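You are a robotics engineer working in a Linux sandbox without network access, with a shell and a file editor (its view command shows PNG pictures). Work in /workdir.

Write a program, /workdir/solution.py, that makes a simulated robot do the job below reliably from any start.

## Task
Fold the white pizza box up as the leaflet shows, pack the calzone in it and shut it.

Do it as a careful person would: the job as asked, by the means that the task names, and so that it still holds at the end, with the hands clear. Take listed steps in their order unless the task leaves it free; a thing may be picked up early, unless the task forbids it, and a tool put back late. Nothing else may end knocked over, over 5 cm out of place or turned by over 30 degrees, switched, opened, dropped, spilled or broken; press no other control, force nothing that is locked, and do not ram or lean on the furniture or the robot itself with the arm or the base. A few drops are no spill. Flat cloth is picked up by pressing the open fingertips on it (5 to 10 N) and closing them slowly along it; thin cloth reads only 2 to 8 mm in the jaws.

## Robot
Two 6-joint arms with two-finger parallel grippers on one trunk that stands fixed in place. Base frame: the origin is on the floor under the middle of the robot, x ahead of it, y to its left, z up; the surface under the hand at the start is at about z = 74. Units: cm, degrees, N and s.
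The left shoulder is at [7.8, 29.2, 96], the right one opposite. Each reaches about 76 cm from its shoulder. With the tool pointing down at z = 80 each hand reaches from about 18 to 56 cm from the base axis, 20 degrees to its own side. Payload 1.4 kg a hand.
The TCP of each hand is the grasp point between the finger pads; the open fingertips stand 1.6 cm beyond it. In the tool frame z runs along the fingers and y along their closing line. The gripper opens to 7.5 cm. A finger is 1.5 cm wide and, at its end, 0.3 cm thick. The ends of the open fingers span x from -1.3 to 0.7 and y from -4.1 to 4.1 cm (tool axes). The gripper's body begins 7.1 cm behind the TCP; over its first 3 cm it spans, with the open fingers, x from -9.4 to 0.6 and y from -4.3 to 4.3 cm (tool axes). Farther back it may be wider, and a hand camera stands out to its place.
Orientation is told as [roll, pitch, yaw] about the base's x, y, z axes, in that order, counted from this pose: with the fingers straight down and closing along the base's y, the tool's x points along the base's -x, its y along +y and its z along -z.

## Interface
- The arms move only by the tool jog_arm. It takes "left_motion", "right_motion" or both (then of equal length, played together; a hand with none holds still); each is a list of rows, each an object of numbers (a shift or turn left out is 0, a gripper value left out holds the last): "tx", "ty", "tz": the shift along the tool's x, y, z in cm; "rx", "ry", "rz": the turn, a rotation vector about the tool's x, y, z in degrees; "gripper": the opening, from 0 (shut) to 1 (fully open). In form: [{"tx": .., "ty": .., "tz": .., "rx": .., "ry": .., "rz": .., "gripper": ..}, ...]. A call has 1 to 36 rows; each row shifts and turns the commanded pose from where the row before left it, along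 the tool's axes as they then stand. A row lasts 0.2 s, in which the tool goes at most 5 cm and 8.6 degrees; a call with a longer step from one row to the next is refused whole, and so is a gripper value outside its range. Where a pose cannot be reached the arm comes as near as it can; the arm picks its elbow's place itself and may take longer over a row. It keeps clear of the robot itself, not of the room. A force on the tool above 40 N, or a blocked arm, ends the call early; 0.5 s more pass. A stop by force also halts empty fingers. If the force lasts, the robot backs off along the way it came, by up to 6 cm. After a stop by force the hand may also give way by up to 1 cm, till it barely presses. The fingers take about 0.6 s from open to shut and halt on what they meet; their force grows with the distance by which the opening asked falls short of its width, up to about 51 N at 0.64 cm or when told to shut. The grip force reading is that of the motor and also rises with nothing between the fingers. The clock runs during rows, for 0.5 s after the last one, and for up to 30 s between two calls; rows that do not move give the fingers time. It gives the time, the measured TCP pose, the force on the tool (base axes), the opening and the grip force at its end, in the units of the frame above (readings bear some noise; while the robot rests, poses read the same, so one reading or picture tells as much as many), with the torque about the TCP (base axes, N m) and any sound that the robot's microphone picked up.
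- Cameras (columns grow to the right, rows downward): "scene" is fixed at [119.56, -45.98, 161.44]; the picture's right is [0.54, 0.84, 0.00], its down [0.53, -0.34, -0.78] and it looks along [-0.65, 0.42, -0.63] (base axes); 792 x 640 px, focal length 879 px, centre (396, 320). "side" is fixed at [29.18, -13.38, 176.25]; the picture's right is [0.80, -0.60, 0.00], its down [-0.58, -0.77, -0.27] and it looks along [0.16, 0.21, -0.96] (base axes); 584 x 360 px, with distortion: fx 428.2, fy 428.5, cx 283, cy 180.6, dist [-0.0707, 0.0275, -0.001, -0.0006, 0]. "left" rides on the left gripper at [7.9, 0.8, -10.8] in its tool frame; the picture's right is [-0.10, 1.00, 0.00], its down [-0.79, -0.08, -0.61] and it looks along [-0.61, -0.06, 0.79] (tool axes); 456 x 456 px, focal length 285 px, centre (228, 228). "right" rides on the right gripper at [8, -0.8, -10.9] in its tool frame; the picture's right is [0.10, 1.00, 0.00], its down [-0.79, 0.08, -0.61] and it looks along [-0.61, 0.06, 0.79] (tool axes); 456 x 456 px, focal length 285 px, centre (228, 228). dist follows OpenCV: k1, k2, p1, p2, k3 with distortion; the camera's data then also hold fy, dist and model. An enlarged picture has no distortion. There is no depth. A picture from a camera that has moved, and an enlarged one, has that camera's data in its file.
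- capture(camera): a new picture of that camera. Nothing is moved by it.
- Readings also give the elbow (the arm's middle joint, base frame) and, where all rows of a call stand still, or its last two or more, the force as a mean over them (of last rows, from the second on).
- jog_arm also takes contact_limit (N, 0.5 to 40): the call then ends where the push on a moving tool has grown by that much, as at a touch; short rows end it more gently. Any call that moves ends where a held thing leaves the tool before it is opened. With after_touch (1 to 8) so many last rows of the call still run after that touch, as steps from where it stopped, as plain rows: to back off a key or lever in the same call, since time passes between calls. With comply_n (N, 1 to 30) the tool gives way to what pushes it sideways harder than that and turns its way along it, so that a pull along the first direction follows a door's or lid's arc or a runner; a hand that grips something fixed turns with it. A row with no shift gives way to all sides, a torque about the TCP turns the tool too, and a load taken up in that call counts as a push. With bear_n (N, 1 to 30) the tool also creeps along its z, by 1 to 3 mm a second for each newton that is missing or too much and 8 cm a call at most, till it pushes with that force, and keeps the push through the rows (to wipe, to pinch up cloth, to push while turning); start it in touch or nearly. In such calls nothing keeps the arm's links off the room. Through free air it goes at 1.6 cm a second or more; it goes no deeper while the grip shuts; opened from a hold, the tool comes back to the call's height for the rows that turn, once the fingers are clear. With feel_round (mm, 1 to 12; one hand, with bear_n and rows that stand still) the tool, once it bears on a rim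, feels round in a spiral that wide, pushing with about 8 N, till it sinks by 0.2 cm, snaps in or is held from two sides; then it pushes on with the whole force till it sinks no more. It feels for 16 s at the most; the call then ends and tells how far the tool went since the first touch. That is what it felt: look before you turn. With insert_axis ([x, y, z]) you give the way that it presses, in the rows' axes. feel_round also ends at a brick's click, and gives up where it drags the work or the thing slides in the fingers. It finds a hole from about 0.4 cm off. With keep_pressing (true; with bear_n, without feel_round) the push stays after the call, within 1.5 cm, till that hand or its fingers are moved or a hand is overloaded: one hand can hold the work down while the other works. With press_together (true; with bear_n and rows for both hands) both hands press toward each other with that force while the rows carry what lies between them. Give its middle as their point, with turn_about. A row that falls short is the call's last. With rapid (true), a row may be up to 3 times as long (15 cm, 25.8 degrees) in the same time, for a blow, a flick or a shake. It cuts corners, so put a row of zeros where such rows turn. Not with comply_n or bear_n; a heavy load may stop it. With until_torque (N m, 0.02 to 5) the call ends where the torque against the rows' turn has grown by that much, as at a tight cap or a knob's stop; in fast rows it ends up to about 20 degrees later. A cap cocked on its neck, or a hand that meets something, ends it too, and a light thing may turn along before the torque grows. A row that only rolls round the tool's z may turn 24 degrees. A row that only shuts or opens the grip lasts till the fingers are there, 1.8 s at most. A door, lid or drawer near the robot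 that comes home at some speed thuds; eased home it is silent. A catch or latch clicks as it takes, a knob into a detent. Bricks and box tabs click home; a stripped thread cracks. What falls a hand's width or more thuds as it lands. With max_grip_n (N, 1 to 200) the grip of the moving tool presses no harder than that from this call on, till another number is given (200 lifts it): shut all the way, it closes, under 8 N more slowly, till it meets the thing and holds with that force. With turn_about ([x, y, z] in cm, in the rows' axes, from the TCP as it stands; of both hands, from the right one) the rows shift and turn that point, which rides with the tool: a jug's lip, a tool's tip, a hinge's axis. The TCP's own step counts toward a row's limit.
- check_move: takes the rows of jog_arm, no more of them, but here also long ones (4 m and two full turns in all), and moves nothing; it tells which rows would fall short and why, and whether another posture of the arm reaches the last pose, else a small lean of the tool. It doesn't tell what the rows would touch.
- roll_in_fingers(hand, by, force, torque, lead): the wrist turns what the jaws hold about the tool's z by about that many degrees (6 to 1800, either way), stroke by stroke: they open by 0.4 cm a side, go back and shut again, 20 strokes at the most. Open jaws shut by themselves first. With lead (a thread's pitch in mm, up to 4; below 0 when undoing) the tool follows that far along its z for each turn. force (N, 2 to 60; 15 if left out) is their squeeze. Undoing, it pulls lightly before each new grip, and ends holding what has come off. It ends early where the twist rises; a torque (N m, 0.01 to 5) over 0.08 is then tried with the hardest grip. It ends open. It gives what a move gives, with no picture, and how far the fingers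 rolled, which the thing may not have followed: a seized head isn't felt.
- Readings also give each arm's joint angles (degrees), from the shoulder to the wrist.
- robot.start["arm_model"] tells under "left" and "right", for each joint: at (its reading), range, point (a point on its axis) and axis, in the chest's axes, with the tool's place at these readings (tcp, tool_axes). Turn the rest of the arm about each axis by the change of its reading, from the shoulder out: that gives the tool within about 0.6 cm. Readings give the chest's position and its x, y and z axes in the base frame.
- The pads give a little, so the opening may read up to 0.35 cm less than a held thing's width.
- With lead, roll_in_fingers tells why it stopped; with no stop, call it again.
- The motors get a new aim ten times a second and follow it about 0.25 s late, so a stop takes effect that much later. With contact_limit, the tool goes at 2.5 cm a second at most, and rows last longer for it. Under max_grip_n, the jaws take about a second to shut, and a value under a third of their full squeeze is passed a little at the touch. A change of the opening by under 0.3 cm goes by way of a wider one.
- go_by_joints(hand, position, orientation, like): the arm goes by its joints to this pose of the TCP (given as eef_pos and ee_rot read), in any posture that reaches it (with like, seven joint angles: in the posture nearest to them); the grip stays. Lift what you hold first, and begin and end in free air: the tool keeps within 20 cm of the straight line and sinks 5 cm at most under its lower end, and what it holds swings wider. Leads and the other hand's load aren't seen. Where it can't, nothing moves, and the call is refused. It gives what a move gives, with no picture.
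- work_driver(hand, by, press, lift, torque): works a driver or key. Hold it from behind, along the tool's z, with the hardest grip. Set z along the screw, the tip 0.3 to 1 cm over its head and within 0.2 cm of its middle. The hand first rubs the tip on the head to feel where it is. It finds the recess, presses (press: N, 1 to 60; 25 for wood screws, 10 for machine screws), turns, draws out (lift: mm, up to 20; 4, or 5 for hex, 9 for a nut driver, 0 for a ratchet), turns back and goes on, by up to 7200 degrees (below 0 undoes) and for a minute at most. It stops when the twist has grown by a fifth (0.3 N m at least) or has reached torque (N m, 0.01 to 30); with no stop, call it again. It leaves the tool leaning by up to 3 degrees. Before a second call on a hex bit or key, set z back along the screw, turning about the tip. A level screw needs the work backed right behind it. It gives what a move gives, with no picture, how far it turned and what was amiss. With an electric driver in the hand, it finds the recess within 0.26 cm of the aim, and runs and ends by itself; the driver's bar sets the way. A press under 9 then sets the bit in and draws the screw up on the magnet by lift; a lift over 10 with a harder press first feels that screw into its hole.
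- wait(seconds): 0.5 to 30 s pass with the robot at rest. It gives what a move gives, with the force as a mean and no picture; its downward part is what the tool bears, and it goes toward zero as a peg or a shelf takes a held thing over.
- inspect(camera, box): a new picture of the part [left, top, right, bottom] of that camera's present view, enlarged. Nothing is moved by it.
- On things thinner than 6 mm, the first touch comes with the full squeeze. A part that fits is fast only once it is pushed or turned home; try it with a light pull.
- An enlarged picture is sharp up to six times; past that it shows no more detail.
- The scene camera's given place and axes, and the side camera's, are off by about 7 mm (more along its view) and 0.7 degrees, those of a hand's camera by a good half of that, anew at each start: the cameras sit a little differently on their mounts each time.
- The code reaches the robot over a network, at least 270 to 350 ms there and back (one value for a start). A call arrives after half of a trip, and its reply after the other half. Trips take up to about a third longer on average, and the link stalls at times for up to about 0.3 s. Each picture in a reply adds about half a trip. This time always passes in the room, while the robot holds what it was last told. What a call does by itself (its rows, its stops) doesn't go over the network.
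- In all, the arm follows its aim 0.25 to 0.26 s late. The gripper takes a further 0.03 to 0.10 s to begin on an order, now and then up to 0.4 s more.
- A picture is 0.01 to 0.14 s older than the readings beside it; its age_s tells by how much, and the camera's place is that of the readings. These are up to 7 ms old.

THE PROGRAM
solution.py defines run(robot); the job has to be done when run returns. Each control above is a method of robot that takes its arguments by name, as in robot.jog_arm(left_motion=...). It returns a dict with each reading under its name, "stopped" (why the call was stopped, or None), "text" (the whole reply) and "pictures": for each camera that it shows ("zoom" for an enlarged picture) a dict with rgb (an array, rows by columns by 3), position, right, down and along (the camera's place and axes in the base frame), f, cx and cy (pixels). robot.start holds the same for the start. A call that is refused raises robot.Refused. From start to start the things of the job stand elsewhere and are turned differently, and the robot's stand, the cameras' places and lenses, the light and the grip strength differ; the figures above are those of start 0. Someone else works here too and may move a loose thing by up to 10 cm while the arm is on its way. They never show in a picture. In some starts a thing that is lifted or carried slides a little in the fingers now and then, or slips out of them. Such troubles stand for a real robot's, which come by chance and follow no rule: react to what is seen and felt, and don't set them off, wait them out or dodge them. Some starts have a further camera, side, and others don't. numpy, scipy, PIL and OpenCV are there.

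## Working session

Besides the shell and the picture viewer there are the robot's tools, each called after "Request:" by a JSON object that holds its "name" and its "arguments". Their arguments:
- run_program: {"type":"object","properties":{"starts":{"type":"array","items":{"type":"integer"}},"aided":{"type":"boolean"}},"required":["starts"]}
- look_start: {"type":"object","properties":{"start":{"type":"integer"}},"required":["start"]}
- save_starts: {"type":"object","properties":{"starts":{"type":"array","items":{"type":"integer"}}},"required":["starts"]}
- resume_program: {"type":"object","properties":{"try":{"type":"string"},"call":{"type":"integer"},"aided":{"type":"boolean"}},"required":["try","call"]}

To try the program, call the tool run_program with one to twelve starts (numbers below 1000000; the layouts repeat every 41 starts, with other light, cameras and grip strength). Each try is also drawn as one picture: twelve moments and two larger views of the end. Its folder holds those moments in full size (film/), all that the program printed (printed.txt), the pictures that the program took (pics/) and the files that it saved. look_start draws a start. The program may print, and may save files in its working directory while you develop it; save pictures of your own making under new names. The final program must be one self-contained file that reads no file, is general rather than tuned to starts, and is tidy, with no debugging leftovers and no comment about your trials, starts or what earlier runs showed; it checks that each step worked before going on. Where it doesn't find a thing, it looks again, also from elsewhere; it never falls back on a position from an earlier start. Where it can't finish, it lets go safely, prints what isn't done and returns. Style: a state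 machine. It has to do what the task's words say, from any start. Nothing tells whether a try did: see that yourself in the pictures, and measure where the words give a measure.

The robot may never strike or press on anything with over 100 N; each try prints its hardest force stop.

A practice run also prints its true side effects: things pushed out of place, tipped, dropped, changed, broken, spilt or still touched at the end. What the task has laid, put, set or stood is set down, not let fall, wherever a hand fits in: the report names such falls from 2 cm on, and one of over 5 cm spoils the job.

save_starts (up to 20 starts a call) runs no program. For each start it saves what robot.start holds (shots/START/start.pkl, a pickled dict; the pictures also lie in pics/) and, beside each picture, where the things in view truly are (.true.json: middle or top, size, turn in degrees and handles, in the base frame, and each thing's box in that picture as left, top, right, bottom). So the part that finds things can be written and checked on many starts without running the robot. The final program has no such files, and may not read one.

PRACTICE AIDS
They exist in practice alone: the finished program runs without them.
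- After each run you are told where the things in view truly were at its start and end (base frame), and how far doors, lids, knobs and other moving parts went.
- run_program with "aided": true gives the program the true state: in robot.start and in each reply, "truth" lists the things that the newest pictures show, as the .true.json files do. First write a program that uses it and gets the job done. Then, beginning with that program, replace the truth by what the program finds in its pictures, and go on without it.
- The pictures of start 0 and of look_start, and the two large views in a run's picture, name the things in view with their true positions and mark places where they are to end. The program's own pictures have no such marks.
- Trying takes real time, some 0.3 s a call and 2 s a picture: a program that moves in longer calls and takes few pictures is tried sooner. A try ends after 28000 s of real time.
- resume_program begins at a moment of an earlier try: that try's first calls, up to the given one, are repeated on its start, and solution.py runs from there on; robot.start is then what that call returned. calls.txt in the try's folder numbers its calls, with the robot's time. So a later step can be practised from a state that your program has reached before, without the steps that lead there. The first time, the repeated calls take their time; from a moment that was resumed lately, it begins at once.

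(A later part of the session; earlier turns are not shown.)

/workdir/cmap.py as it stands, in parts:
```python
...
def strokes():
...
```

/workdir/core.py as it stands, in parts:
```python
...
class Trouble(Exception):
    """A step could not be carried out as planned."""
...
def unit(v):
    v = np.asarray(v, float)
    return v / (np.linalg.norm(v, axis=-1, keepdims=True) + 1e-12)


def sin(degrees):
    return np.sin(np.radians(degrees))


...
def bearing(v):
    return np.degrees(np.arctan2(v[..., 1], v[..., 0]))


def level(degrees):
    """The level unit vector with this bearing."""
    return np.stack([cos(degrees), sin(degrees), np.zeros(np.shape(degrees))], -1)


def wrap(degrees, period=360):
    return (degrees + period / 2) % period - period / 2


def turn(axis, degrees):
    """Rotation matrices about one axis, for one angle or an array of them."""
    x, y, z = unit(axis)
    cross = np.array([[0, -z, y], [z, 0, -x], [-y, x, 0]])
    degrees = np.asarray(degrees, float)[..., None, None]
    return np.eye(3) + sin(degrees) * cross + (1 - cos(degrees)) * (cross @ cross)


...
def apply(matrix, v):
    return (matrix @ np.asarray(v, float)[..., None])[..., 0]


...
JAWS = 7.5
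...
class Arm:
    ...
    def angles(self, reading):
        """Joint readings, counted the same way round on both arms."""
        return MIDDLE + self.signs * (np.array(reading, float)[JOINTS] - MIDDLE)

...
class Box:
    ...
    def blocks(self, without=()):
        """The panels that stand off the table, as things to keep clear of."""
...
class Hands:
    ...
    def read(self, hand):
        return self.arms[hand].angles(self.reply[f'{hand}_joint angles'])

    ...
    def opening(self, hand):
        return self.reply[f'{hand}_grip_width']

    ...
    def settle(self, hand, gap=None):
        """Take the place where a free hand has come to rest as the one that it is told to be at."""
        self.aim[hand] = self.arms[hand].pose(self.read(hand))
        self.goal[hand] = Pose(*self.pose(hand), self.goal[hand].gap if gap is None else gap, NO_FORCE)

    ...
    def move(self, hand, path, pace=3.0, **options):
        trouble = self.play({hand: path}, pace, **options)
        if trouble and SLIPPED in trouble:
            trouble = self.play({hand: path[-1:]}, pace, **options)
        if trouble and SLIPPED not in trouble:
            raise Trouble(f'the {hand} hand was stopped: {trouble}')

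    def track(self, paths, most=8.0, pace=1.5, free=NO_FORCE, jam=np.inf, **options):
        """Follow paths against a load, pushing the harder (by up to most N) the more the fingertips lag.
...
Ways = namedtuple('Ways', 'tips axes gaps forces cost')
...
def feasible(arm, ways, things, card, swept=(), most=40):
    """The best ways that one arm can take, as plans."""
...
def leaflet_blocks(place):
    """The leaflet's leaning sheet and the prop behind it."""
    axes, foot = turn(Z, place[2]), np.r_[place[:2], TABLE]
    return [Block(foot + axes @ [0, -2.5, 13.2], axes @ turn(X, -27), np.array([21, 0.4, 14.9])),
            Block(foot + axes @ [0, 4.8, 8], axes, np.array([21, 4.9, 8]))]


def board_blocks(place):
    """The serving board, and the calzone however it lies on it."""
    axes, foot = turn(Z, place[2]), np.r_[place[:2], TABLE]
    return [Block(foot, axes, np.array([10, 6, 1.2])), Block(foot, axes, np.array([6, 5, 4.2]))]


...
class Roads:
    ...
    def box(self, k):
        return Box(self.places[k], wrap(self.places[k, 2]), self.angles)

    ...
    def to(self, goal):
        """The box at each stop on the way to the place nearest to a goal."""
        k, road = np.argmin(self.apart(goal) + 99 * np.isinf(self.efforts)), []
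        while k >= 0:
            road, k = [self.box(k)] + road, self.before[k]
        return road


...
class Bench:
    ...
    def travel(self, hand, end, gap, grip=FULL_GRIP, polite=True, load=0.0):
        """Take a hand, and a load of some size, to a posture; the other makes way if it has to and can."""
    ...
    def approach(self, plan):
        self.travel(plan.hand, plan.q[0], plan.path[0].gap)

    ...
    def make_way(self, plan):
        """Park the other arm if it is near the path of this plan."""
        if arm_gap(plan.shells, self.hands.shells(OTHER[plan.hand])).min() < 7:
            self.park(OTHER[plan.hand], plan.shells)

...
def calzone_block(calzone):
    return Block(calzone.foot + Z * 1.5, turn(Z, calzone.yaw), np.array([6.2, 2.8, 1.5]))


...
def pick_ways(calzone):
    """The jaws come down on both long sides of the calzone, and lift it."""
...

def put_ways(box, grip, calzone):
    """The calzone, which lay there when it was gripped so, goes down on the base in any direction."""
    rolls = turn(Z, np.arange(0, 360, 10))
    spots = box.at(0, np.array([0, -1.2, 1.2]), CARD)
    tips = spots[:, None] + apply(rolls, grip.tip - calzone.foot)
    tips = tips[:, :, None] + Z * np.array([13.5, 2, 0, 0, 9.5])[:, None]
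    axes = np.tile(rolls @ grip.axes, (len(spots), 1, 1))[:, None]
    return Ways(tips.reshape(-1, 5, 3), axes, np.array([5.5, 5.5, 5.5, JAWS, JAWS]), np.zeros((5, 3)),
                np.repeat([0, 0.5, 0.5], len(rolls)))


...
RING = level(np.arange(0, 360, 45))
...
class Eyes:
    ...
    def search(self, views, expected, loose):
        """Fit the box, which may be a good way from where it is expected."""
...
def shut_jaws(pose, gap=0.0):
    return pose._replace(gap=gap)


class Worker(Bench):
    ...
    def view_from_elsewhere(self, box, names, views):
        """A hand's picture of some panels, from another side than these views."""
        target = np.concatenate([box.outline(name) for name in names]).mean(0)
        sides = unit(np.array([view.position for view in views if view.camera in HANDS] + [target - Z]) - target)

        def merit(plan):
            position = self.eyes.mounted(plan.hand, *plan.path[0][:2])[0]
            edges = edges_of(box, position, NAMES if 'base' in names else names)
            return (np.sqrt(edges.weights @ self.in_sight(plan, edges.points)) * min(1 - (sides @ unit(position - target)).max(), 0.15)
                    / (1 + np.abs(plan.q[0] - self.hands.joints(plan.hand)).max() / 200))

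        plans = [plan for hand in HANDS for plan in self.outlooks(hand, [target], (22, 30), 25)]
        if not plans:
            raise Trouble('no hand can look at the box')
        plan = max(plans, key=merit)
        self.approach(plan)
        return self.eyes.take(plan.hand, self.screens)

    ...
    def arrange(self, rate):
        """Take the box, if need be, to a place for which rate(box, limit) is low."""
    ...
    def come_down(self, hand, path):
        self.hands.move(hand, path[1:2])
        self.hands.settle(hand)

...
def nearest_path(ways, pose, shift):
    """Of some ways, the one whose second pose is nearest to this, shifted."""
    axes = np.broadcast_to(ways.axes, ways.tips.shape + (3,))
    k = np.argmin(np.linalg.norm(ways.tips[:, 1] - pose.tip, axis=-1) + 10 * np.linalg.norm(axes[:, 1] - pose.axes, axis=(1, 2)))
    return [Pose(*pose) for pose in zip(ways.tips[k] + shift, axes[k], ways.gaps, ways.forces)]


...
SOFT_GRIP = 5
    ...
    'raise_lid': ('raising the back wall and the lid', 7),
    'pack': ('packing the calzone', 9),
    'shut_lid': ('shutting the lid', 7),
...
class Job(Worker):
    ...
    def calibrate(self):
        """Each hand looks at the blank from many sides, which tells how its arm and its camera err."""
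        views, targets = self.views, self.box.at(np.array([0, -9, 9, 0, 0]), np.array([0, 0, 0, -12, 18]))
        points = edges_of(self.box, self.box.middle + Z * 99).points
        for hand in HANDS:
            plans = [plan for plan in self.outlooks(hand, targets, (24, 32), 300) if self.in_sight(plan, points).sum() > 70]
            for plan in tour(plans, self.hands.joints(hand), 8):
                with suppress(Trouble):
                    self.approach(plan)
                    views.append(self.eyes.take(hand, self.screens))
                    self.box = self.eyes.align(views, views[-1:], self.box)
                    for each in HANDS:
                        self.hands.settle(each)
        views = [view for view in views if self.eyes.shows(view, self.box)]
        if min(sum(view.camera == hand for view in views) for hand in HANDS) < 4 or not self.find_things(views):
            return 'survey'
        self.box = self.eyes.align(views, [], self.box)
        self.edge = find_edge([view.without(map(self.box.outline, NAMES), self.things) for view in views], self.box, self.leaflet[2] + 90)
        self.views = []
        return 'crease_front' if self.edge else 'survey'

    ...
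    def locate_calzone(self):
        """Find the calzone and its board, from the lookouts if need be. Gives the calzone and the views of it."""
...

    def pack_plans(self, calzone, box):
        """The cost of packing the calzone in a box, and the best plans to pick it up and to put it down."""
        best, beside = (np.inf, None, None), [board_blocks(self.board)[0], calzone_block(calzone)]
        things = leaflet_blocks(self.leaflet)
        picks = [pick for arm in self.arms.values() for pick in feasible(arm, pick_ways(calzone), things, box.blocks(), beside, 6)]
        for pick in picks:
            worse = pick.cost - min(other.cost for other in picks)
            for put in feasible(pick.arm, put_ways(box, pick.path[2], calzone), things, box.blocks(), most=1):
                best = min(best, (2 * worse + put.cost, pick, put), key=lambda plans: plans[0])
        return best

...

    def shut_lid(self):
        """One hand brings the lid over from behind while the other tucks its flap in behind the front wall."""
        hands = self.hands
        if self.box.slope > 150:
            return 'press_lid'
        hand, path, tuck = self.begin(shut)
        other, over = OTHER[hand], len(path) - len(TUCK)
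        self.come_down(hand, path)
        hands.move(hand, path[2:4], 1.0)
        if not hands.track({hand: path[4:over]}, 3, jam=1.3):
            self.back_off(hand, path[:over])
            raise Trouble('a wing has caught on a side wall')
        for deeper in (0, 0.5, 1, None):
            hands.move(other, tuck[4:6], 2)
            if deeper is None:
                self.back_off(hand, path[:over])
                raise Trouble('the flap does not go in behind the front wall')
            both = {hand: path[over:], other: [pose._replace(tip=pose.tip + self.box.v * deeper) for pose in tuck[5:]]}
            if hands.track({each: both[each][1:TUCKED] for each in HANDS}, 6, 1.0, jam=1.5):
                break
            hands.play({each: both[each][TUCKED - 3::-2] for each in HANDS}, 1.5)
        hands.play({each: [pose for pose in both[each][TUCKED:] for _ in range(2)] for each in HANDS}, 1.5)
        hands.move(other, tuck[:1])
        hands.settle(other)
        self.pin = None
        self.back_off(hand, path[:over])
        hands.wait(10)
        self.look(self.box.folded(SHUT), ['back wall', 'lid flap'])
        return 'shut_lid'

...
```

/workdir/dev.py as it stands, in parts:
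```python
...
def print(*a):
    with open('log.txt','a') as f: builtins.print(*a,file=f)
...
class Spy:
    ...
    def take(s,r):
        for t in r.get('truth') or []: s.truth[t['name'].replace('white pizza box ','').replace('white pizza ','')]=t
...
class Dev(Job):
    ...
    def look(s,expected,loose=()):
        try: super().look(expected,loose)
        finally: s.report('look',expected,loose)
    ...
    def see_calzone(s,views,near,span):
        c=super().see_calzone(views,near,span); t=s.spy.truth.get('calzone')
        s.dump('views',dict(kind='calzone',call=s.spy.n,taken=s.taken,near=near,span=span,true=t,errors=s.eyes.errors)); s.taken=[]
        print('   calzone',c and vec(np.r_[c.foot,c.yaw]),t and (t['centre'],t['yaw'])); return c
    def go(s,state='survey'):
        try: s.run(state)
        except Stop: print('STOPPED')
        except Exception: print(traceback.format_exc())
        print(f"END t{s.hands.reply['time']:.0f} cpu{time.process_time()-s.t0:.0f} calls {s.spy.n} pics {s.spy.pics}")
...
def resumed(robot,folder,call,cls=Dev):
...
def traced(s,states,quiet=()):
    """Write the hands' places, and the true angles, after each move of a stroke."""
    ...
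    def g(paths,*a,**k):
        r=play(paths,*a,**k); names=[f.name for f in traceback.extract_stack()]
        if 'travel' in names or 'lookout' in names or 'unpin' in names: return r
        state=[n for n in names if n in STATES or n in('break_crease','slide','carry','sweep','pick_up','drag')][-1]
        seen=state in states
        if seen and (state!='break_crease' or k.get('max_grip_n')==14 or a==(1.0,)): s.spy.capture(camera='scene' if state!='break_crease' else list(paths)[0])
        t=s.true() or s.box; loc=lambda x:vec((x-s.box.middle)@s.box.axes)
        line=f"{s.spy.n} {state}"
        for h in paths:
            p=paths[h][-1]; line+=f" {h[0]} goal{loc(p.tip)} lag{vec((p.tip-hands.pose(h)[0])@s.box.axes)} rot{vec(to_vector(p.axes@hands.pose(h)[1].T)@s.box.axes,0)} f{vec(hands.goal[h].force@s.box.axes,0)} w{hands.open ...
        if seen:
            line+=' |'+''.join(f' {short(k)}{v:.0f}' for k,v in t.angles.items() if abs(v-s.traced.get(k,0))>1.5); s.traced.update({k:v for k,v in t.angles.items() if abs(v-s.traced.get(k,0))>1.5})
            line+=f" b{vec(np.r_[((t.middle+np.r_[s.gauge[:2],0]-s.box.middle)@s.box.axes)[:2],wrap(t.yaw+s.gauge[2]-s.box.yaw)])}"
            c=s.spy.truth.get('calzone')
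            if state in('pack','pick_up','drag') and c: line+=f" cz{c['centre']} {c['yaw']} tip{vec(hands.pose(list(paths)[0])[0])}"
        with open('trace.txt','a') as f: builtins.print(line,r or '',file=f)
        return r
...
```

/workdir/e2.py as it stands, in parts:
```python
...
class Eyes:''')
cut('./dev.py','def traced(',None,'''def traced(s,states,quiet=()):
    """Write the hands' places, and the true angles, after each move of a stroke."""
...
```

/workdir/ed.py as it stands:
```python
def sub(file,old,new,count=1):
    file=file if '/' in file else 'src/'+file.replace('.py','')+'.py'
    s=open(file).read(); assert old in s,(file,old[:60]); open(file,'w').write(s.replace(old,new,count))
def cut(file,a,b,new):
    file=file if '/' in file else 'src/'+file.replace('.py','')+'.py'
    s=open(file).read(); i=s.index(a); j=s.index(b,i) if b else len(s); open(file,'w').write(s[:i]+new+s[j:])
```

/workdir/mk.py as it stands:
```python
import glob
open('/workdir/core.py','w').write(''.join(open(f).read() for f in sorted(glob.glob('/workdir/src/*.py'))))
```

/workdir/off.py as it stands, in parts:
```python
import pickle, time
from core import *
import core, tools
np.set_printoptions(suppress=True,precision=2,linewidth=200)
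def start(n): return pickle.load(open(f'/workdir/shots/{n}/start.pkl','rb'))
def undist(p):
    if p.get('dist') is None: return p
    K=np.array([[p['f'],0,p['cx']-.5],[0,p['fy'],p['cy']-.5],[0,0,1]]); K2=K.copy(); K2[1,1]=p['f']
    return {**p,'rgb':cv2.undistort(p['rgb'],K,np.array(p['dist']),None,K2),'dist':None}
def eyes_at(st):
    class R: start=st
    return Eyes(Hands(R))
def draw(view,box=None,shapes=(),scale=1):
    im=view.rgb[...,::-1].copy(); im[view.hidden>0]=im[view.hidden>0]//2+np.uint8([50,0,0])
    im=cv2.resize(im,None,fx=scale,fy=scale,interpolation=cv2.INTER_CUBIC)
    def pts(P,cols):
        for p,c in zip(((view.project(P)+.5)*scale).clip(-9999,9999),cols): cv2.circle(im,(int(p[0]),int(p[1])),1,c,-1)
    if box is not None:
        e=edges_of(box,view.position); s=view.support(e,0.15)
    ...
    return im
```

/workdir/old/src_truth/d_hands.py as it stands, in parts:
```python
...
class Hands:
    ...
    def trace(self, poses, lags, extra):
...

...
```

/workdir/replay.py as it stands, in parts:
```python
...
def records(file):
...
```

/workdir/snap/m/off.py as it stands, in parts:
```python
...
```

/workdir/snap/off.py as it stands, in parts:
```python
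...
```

```bash
cd /workdir && cat > t66.py <<'EOF'
from replay import *
import re
for folder in sorted(glob.glob('runs/113_*')):
    sts=list(records(folder+'/state.pkl')); log=open(folder+'/log.txt').read(); tr=[l for l in open(folder+'/trace.txt') if ' fold_ears ' in l]
    out=[]
    for a,b in zip(sts,sts[1:]):
        if a['state']!='fold_ears': continue
        part=[l for l in tr if a['call']<int(l.split()[0])<=b['call']]
        g=[l for l in part if re.search(r'goal\((\S+) (\S+) (\S+)\)',l) and 3<float(re.search(r'goal\((\S+) (\S+) (\S+)\)',l)[3])<4.5 and abs(float(re.search(r'goal\((\S+) (\S+) (\S+)\)',l)[1]))>8.8]
        if not g: continue
        u,v,_=map(float,re.search(r'goal\((\S+) (\S+) (\S+)\)',g[0]).groups()); side='left side' if u<0 else 'right side'
        g=[l for l in g if f'goal({u:.1f} {v:.1f}' in l]
        lag=float(re.search(r'lag\((\S+)',g[-1])[1])*np.sign(u); f=float(re.search(r' f\((\S+)',g[-1])[1])*np.sign(u)
        jam=sum(x for k,x in b['strokes'].items() if k[0]=='jam')>sum(x for k,x in a['strokes'].items() if k[0]=='jam')
        out.append(f"{side[0]}{'f' if v<0 else 'b'} {a['box'].angles[side]:.0f}>{b['box'].angles[side]:.0f} u{abs(u)-lag:.1f} f{f:.0f}"+' JAM'*jam)
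    print(folder[-3:],' | '.join(out))
EOF
python3 t66.py; awk '$1>=259 && $1<=290' runs/113_start340/trace.txt | cut -c1-120
```

```text
262 lf 88>78 u9.7 f3 | rb 95>83 u8.4 f5 | rf 83>85 u9.5 f4 | lb 78>78 u9.9 f2
329 rb 95>85 u8.7 f5 | rf 85>84 u9.4 f4 | lb 83>81 u9.0 f5 | lf 81>82 u10.0 f4
330 lf 87>77 u10.2 f3 | rb 88>80 u9.1 f2 | rf 80>79 u9.3 f2 | lb 77>79 u9.8 f2
333 lf 84>82 u9.3 f5 | lf 82>81 u9.4 f4 | rb 94>82 u8.9 f6 | rf 82>82 u9.5 f4 | lb 84>84 u9.7 f2
334 rf 95>89 u9.0 f7 JAM | lf 92>81 u9.2 f7 | rf 89>82 u9.5 f7 | rb 82>84 u9.1 f3 | lb 83>84 u9.4 f5 | lb 84>77 u9.6 f2
335 lf 92>82 u9.8 f5 | rb 95>83 u9.1 f7 | rf 83>81 u9.1 f4 | lb 82>82 u9.3 f4
339 rb 84>80 u9.6 f1 | lf 95>82 u9.4 f5 | lb 82>82 u9.1 f2 | rf 78>78 u9.8 f1
340 lf 93>80 u8.9 f6 | rb 94>93 u9.5 f7 JAM | rf 93>90 u9.3 f4 JAM | rb 90>82 u9.7 f1 JAM | rf 82>80 u10.0 f2 | rb 80>80 u9.9 f2 | lb 80>84 u9.6 f4
341 lf 89>79 u9.4 f5 | rb 95>83 u8.8 f5 | rf 83>82 u9.5 f5 | lb 79>78 u9.3 f2
342 rb 95>85 u9.1 f6 | lf 94>83 u9.2 f7 | rf 85>85 u9.5 f5 | lb 82>83 u9.3 f4
347 rb 95>83 u8.8 f5 | lf 90>90 u9.5 f5 JAM | rf 83>84 u9.3 f5 | lf 91>78 u9.6 f5 | lb 78>80 u9.6 f2
349 rb 94>85 u8.8 f6 | lb 93>86 u9.3 f5 | lf 86>81 u9.7 f3 | rf 84>80 u9.3 f3
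262 fold_ears r goal(-4.5 -0.0 3.5) lag(-0.4 -0.0 -0.8) rot(-0 1 0) f(0 0 0) w0.00 
263 fold_ears r goal(-4.5 -0.0 0.5) lag(0.2 0.1 0.4) rot(1 -1 0) f(0 0 -16) w0.00 
266 fold_ears l goal(6.0 5.5 3.9) lag(0.2 -0.0 0.1) rot(0 0 0) f(0 0 0) w0.00 
267 fold_ears l goal(9.5 5.5 3.8) lag(1.1 -0.2 0.1) rot(-0 -3 1) f(1 -0 0) w0.00 
268 fold_ears l goal(9.5 5.5 3.8) lag(1.0 -0.1 0.1) rot(-0 -2 1) f(3 0 -0) w0.00 
269 fold_ears l goal(9.5 5.5 3.8) lag(0.9 -0.1 0.1) rot(-0 -2 1) f(5 0 -0) w0.00 
270 fold_ears l goal(9.5 5.5 3.8) lag(0.8 -0.2 0.1) rot(-0 -2 1) f(6 1 -1) w0.00 
271 fold_ears l goal(9.5 5.5 3.8) lag(-0.0 -0.2 0.0) rot(-0 -0 0) f(7 0 -2) w0.00 
272 fold_ears l goal(14.4 10.0 9.6) lag(0.0 -0.0 0.3) rot(-0 0 1) f(0 0 0) w0.00 
273 fold_ears l goal(14.4 10.0 3.6) lag(-0.1 0.0 0.3) rot(-0 -0 1) f(0 0 0) w0.00 
274 fold_ears l goal(12.7 11.3 1.4) lag(1.3 -1.0 0.2) rot(-2 -3 -0) f(-2 1 0) w0.00 
275 fold_ears l goal(11.5 12.5 1.4) lag(1.1 -0.6 0.0) rot(-2 -2 -0) f(-2 1 0) w0.00 
276 fold_ears l goal(11.5 12.5 1.4) lag(0.8 -0.5 0.0) rot(-1 -2 -0) f(-1 1 1) w0.00 
277 fold_ears l goal(11.5 12.5 1.4) lag(0.3 -0.2 -0.1) rot(-0 -1 -0) f(0 0 1) w0.00 
278 fold_ears l goal(10.6 13.2 1.4) lag(-0.4 0.5 0.0) rot(1 0 -0) f(0 -1 1) w0.00 
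279 fold_ears l goal(10.6 13.2 1.4) lag(-0.2 0.3 -0.1) rot(1 0 -0) f(0 -0 1) w0.00 
280 fold_ears l goal(9.3 13.7 1.7) lag(-0.5 0.4 -0.1) rot(1 1 0) f(0 -0 1) w0.00 
281 fold_ears l goal(9.3 13.7 1.7) lag(-0.4 0.3 -0.1) rot(1 0 0) f(-0 -0 0) w0.00 
282 fold_ears l goal(7.7 13.5 2.0) lag(-0.3 0.2 0.0) rot(0 0 -0) f(-0 -1 -1) w0.00 
283 fold_ears l goal(6.2 12.8 2.3) lag(-1.5 -0.4 0.2) rot(-1 3 -1) f(-0 -1 -0) w0.00 
284 fold_ears l goal(6.2 12.8 2.3) lag(-1.4 -0.4 0.1) rot(-1 3 -0) f(-3 -3 -1) w0.00 
285 fold_ears l goal(6.2 12.8 2.3) lag(-1.1 -0.4 0.1) rot(-1 2 -0) f(-4 -4 -1) w0.00 
286 fold_ears l goal(5.0 11.5 2.6) lag(-2.0 -1.2 0.4) rot(-4 5 -0) f(-3 -4 -1) w0.00 
287 fold_ears l goal(5.0 11.5 2.6) lag(-2.0 -1.2 0.5) rot(-4 5 -0) f(-3 -4 -1) w0.00 
288 fold_ears l goal(5.0 11.5 2.6) lag(-1.9 -1.1 0.4) rot(-4 5 -0) f(-3 -5 -1) w0.00 
289 recover l goal(8.0 13.7 10.0) lag(1.7 1.3 -0.4) rot(6 -7 1) f(0 0 0) w0.00 
290 recover r goal(-5.4 -0.7 10.0) lag(3.6 0.1 5.9) rot(3 -10 -0) f(0 0 0) w0.00 
```

```bash
cd /workdir && cat > /tmp/p.py <<'EOF'
from ed import *
sub('g_folds','def put_ways(','''def draw_ways(calzone, toward, length):
    """The jaws take the calzone but leave it on its board: they draw it toward a place and turn it end on to that."""
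    ways, reach = pick_ways(calzone), (calzone.foot - toward) * [1, 1, 0]
    spins = turn(Z, np.clip(wrap(bearing(reach) - bearing(ways.axes[..., 2])), -25, 25))
    drawn = calzone.foot - unit(reach) * length + apply(spins, ways.tips[:, 2:] - calzone.foot)
    axes = np.concatenate([ways.axes] * 3 + [spins @ ways.axes] * 2, 1)
    return Ways(np.concatenate([ways.tips[:, :3], drawn], 1), axes, np.full(5, JAWS), np.zeros((5, 3)), ways.cost)


def put_ways(''')
cut('k_job','    def pack_plans(self','    def shut_lid(self','''    def calzone_plans(self, arm, ways, calzone, box):
        beside = [board_blocks(self.board)[0], calzone_block(calzone)]
        return feasible(arm, ways(calzone), leaflet_blocks(self.leaflet), box.blocks(), beside, 6)

    def pack_plans(self, calzone, box):
        """The cost of packing the calzone in a box, and the best plans to pick it up and to put it down."""
        best, things = (np.inf, None, None), leaflet_blocks(self.leaflet)
        picks = [pick for arm in self.arms.values() for pick in self.calzone_plans(arm, pick_ways, calzone, box)]
        for pick in picks:
            worse = pick.cost - min(other.cost for other in picks)
            for put in feasible(pick.arm, put_ways(box, pick.path[2], calzone), things, box.blocks(), most=1):
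                best = min(best, (2 * worse + put.cost, pick, put), key=lambda plans: plans[0])
        return best

    def pack(self):
        hands = self.hands
        calzone, views = self.locate_calzone()
        ends = calzone.foot + level(calzone.yaw) * np.array([[-5.2], [5.2]])
        if np.abs((ends - self.box.middle) @ self.box.axes).max() < 8.3:
            self.contents = [calzone_block(calzone)]
            return 'shut_lid'
        self.arrange(lambda box, _: self.pack_plans(calzone, box)[0])
        _, pick, put = self.pack_plans(calzone, self.box)
        if pick is None:
            raise Trouble('no arm reaches both the calzone and the box')
        if self.draw_near(calzone, views, pick):
            return 'pack'
        self.make_way(put)
        hand, calzone = pick.hand, self.close_in(pick, calzone, views)
        if calzone is None:
            return 'pack'
        path = nearest_path(pick_ways(calzone), pick.path[1], 0)
        if self.pick_up(hand, path):
            self.travel(hand, put.q[0], 0, SOFT_GRIP, load=5)
        if hands.opening(hand) > 2 and hands.goal[hand].gap == 0:
            path = nearest_path(put_ways(self.box, path[2], calzone), put.path[1], 0)
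            hands.move(hand, [shut_jaws(pose) for pose in path[1:3]], 1.5, max_grip_n=SOFT_GRIP)
            hands.move(hand, path[3:4] * 4 + path[4:], 2)
        hands.settle(hand)
        self.look(self.box)
        return 'pack'

    def close_in(self, plan, calzone, views):
        """Go to a plan's start and look at the calzone from there. Gives its place, or None if it has been moved."""
        self.make_way(plan)
        self.approach(plan)
        close = [self.eyes.take(camera, points=calzone.foot + RING * 12) for camera in (plan.hand, *self.eyes.fixed)]
        seen = self.see_calzone(close, calzone.foot, 4)
        if seen is None or np.linalg.norm(seen.foot - calzone.foot) > 1.8 or abs(wrap(seen.yaw - calzone.yaw, 180)) > 15:
            return None
        return self.see_calzone(views + close, calzone.foot, 4) or seen

    def draw_near(self, calzone, views, pick):
        """Jaws that cannot close level would lose the calzone, so they first draw it nearer. Tells whether they set out to."""
        hands, hand, draws = self.hands, pick.hand, self.strokes['draw']
        if abs(pick.path[2].axes[2, 1]) < sin(9) or draws > 2:
            return False
        ways = partial(draw_ways, toward=pick.arm.foot, length=2.5 / (1 + draws))
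        plans = self.calzone_plans(pick.arm, ways, calzone, self.box)
        calzone = plans and self.close_in(plans[0], calzone, views)
        if calzone:
            self.strokes['draw'] += 1
            path = nearest_path(ways(calzone), plans[0].path[1], 0)
            self.take_hold(hand, path)
            hands.move(hand, [shut_jaws(path[3])], 0.8, max_grip_n=SOFT_GRIP)
            hands.move(hand, path[3:4] * 4 + path[4:], 2)
            hands.settle(hand)
        return bool(plans)

    def take_hold(self, hand, path):
        """The jaws go down beside the calzone and close on it gently."""
        hands = self.hands
        self.come_down(hand, path)
        hands.track({hand: path[2:3]}, 3)
        grip = shut_jaws(hands.goal[hand])
        grip = grip._replace(force=grip.force - Z * 1.5)
        hands.move(hand, [shut_jaws(grip, JAWS)] * 3 + [grip] * 9, max_grip_n=SOFT_GRIP)

    def pick_up(self, hand, path):
        """Lift the calzone, unless the jaws have caught only its narrow end or its top."""
        hands = self.hands
        self.take_hold(hand, path)
        if hands.opening(hand) < 4.9 - 0.4 * self.strokes['pick']:
            self.strokes['pick'] += 1
            hands.move(hand, path[2:3] * 4 + path[3:], 2)
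            return False
        hands.move(hand, [shut_jaws(path[3])], 1.5, max_grip_n=SOFT_GRIP)
        return hands.opening(hand) > 2

''')
sub('k_job',"'packing the calzone', 9","'packing the calzone', 16")
sub('k_job',"                with suppress(Trouble):\n                    self.approach(plan)","                with suppress(Trouble):\n                    self.make_way(plan)\n                    self.approach(plan)")
sub('j_work',"        plan = max(plans, key=merit)\n","        plan = max(plans, key=merit)\n        self.make_way(plan)\n")
sub('./dev.py',"n in('break_crease','slide','carry','sweep','pick_up','drag')","n in('break_crease','slide','carry','sweep','pick_up','drag','draw_near')")
sub('./dev.py',"if state in('pack','pick_up','drag') and c","if state in('pack','pick_up','drag','draw_near') and c")
EOF
PYTHONPATH=. python3 /tmp/p.py && python3 mk.py && cat > solution.py <<'EOF'
import sys; sys.path.insert(0,'/workdir')
from dev import *
def run(robot):
    x=robot.start['time']
    d,state=resumed(robot,*(('113_start330',640) if x<1400 else ('113_start342',686))); d.STOP='shut_lid'; traced(d,['pick_up','draw_near']); d.go(state)
EOF
```

```text
(no output)
```

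Request:
{"name": "resume_program", "arguments": {"try": "113_start330", "call": 640, "aided": true}}

```text
start 330: the program ran to its end; ended at 1793 s after 244 calls; force stops 0; side effects: none; picture: runs/114_start330/film.png
truly, at the start (base frame, cm): white pizza box middle [37.8, 5.1, 74.1], turned 16.0 degrees; calzone middle [70.5, -13.7, 76.7], turned -47.0 degrees; white pizza box inside top [37.7, 5.3, 74.3], turned 16.0 degrees; white pizza box back wall middle [34.5, 16.5, 74.1], turned to -0.0 degrees (shut 90.0, open 0.0); white pizza box left back ear middle [23.7, 13.3, 74.1], turned to 0.0 degrees (shut 90.0, open 0.0); white pizza box left side middle [26.9, 2.0, 74.1], turned to -0.0 degrees (shut 90.0, open 0.0); white pizza box lid middle [31.4, 27.4, 74.1], turned to 0.0 degrees (shut 90.0, open 0.0); white pizza box left lid wing middle [21.5, 24.9, 74.1], turned to 0.0 degrees (shut 90.0, open 0.0); white pizza box right back ear middle [45.4, 19.5, 74.1], turned to 0.0 degrees (shut 90.0, open 0.0); white pizza box right side middle [48.6, 8.2, 74.1], turned to 0.0 degrees (shut 90.0, open 0.0); white pizza box right lid wing middle [41.2, 30.5, 74.1], turned to 0.0 degrees (shut 90.0, open 0.0); white pizza box front wall middle [41.0, -6.3, 74.1], turned to -0.0 degrees (shut 90.0, open 0.0); white pizza box left front ear middle [30.1, -9.3, 74.1], turned to -0.0 degrees (shut 90.0, open 0.0); white pizza box wall top middle [41.8, -9.1, 74.1], turned to -0.0 degrees (shut 90.0, open 0.0); white pizza box lid flap middle [28.5, 37.8, 74.1], turned to 0.0 degrees (shut 90.0, open 0.0); white pizza box right front ear middle [51.8, -3.1, 74.1], turned to -0.0 degrees (shut 90.0, open 0.0)
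truly, at the end (base frame, cm): white pizza box middle [42.6, -11.0, 74.1], turned 9.0 degrees; calzone middle [74.8, -6.9, 76.1], turned -23.0 degrees; white pizza box inside top [42.5, -10.8, 74.3], turned 9.0 degrees; white pizza box lid flap middle [37.6, 20.3, 82.0], turned to 58.5 degrees (shut 90.0, open 0.0); white pizza box left lid wing middle [31.1, 9.9, 79.9], turned to 94.3 degrees (shut 90.0, open 0.0); white pizza box left front ear middle [38.2, -20.6, 76.8], turned to 89.6 degrees (shut 90.0, open 0.0); white pizza box left side middle [34.0, -12.4, 76.8], turned to 89.0 degrees (shut 90.0, open 0.0); white pizza box lid middle [39.0, 11.4, 77.8], turned to -2.2 degrees (shut 90.0, open 0.0); white pizza box wall top middle [43.9, -19.8, 79.5], turned to 86.9 degrees (shut 90.0, open 0.0); white pizza box right lid wing middle [46.9, 12.4, 79.9], turned to 97.3 degrees (shut 90.0, open 0.0); white pizza box inner wall middle [43.9, -19.4, 76.9], turned to 92.3 degrees (shut 90.0, open 0.0); white pizza box front wall middle [44.0, -20.1, 76.8], turned to 89.5 degrees (shut 90.0, open 0.0); white pizza box left back ear middle [35.5, -3.1, 76.8], turned to 89.1 degrees (shut 90.0, open 0.0); white pizza box right front ear middle [49.6, -18.8, 76.8], turned to 89.6 degrees (shut 90.0, open 0.0); white pizza box back wall middle [40.7, 0.6, 74.9], turned to 16.5 degrees (shut 90.0, open 0.0); pizza box leaflet middle [61.0, 33.3, 87.3], turned -54.0 degrees
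truly, parts that move: white pizza box back wall turns from 90 (shut) to 0 (open) degrees: -0 at the start, -1.2 to 49.4 on the way, 16.5 at the end; white pizza box left back ear turns from 90 (shut) to 0 (open) degrees: 0 at the start, -27.9 to 150.8 on the way, 89.1 at the end; white pizza box left side turns from 90 (shut) to 0 (open) degrees: -0 at the start, -0 to 146.4 on the way, 89 at the end; white pizza box lid turns from 90 (shut) to 0 (open) degrees: 0 at the start, -2.8 to 6.2 on the way, -2.2 at the end; white pizza box left lid wing turns from 90 (shut) to 0 (open) degrees: 0 at the start, 0 to 167.3 on the way, 94.3 at the end; white pizza box right back ear turns from 90 (shut) to 0 (open) degrees: 0 at the start, -36.9 to 156.8 on the way, 92.6 at the end; white pizza box right side turns from 90 (shut) to 0 (open) degrees: 0 at the start, 0 to 148.9 on the way, 89 at the end; white pizza box right lid wing turns from 90 (shut) to 0 (open) degrees: 0 at the start, 0 to 162 on the way, 97.3 at the end
```

Request:
{"name": "resume_program", "arguments": {"try": "113_start342", "call": 686, "aided": true}}

```text
start 342: the program ran to its end; ended at 1539 s after 86 calls; force stops 1, the hardest at 40 N; side effects: none; picture: runs/115_start342/film.png
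truly, at the start (base frame, cm): white pizza box middle [39.2, 1.1, 74.1], turned 45.0 degrees; calzone middle [70.5, -17.0, 76.7], turned 92.0 degrees; white pizza box inside top [39.1, 1.2, 74.3], turned 45.0 degrees; white pizza box right back ear middle [38.8, 17.4, 74.1], turned to 0.0 degrees (shut 90.0, open 0.0); white pizza box back wall middle [30.8, 9.4, 74.1], turned to -0.0 degrees (shut 90.0, open 0.0); white pizza box right lid wing middle [29.7, 24.9, 74.1], turned to 0.0 degrees (shut 90.0, open 0.0); white pizza box lid middle [22.7, 17.4, 74.1], turned to 0.0 degrees (shut 90.0, open 0.0); white pizza box right side middle [47.1, 9.2, 74.1], turned to 0.0 degrees (shut 90.0, open 0.0); white pizza box left back ear middle [22.9, 1.4, 74.1], turned to 0.0 degrees (shut 90.0, open 0.0); white pizza box left lid wing middle [15.3, 10.3, 74.1], turned to 0.0 degrees (shut 90.0, open 0.0); white pizza box left side middle [31.2, -6.9, 74.1], turned to -0.0 degrees (shut 90.0, open 0.0); white pizza box left front ear middle [39.6, -15.2, 74.1], turned to -0.0 degrees (shut 90.0, open 0.0); white pizza box lid flap middle [15.0, 25.0, 74.1], turned to 0.0 degrees (shut 90.0, open 0.0); white pizza box right front ear middle [55.5, 0.9, 74.1], turned to -0.0 degrees (shut 90.0, open 0.0); white pizza box front wall middle [47.6, -7.2, 74.1], turned to -0.0 degrees (shut 90.0, open 0.0); pizza box leaflet middle [61.1, 36.4, 87.3], turned -58.0 degrees
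truly, at the end (base frame, cm): white pizza box middle [53.0, 0.7, 74.1], turned 28.0 degrees; calzone middle [53.7, 1.0, 75.8], turned 37.0 degrees; white pizza box inside top [53.0, 0.9, 74.3], turned 28.0 degrees; white pizza box wall top middle [57.2, -7.1, 79.5], turned to 85.3 degrees (shut 90.0, open 0.0); white pizza box inner wall middle [57.0, -6.8, 76.9], turned to 93.9 degrees (shut 90.0, open 0.0); white pizza box left side middle [45.4, -3.4, 76.8], turned to 89.6 degrees (shut 90.0, open 0.0); white pizza box right side middle [60.6, 4.8, 76.8], turned to 90.8 degrees (shut 90.0, open 0.0); white pizza box front wall middle [57.4, -7.4, 76.8], turned to 89.5 degrees (shut 90.0, open 0.0); white pizza box left front ear middle [52.1, -9.8, 76.8], turned to 89.6 degrees (shut 90.0, open 0.0); white pizza box left back ear middle [43.8, 5.9, 76.8], turned to 86.9 degrees (shut 90.0, open 0.0); white pizza box right back ear middle [53.9, 11.2, 76.8], turned to 88.6 degrees (shut 90.0, open 0.0); white pizza box back wall middle [47.5, 11.1, 74.8], turned to 13.1 degrees (shut 90.0, open 0.0); white pizza box lid middle [42.3, 20.9, 76.9], turned to -2.8 degrees (shut 90.0, open 0.0); white pizza box left lid wing middle [35.2, 17.0, 79.0], turned to 92.9 degrees (shut 90.0, open 0.0); white pizza box right lid wing middle [49.4, 24.6, 79.0], turned to 95.2 degrees (shut 90.0, open 0.0); serving board middle [70.5, -16.9, 74.6], turned 2.0 degrees
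truly, parts that move: white pizza box right back ear turns from 90 (shut) to 0 (open) degrees: 0 at the start, -76.7 to 150.3 on the way, 88.6 at the end; white pizza box back wall turns from 90 (shut) to 0 (open) degrees: -0 at the start, -1.2 to 49.6 on the way, 13.1 at the end; white pizza box right lid wing turns from 90 (shut) to 0 (open) degrees: 0 at the start, 0 to 159.1 on the way, 95.2 at the end; white pizza box lid turns from 90 (shut) to 0 (open) degrees: 0 at the start, -4.1 to 10.6 on the way, -2.8 at the end; white pizza box right side turns from 90 (shut) to 0 (open) degrees: 0 at the start, 0 to 160.4 on the way, 90.8 at the end; white pizza box left back ear turns from 90 (shut) to 0 (open) degrees: 0 at the start, -71 to 146.6 on the way, 86.9 at the end; white pizza box left lid wing turns from 90 (shut) to 0 (open) degrees: 0 at the start, 0 to 164.3 on the way, 92.9 at the end; white pizza box left side turns from 90 (shut) to 0 (open) degrees: -0 at the start, -0 to 158.6 on the way, 89.6 at the end
```

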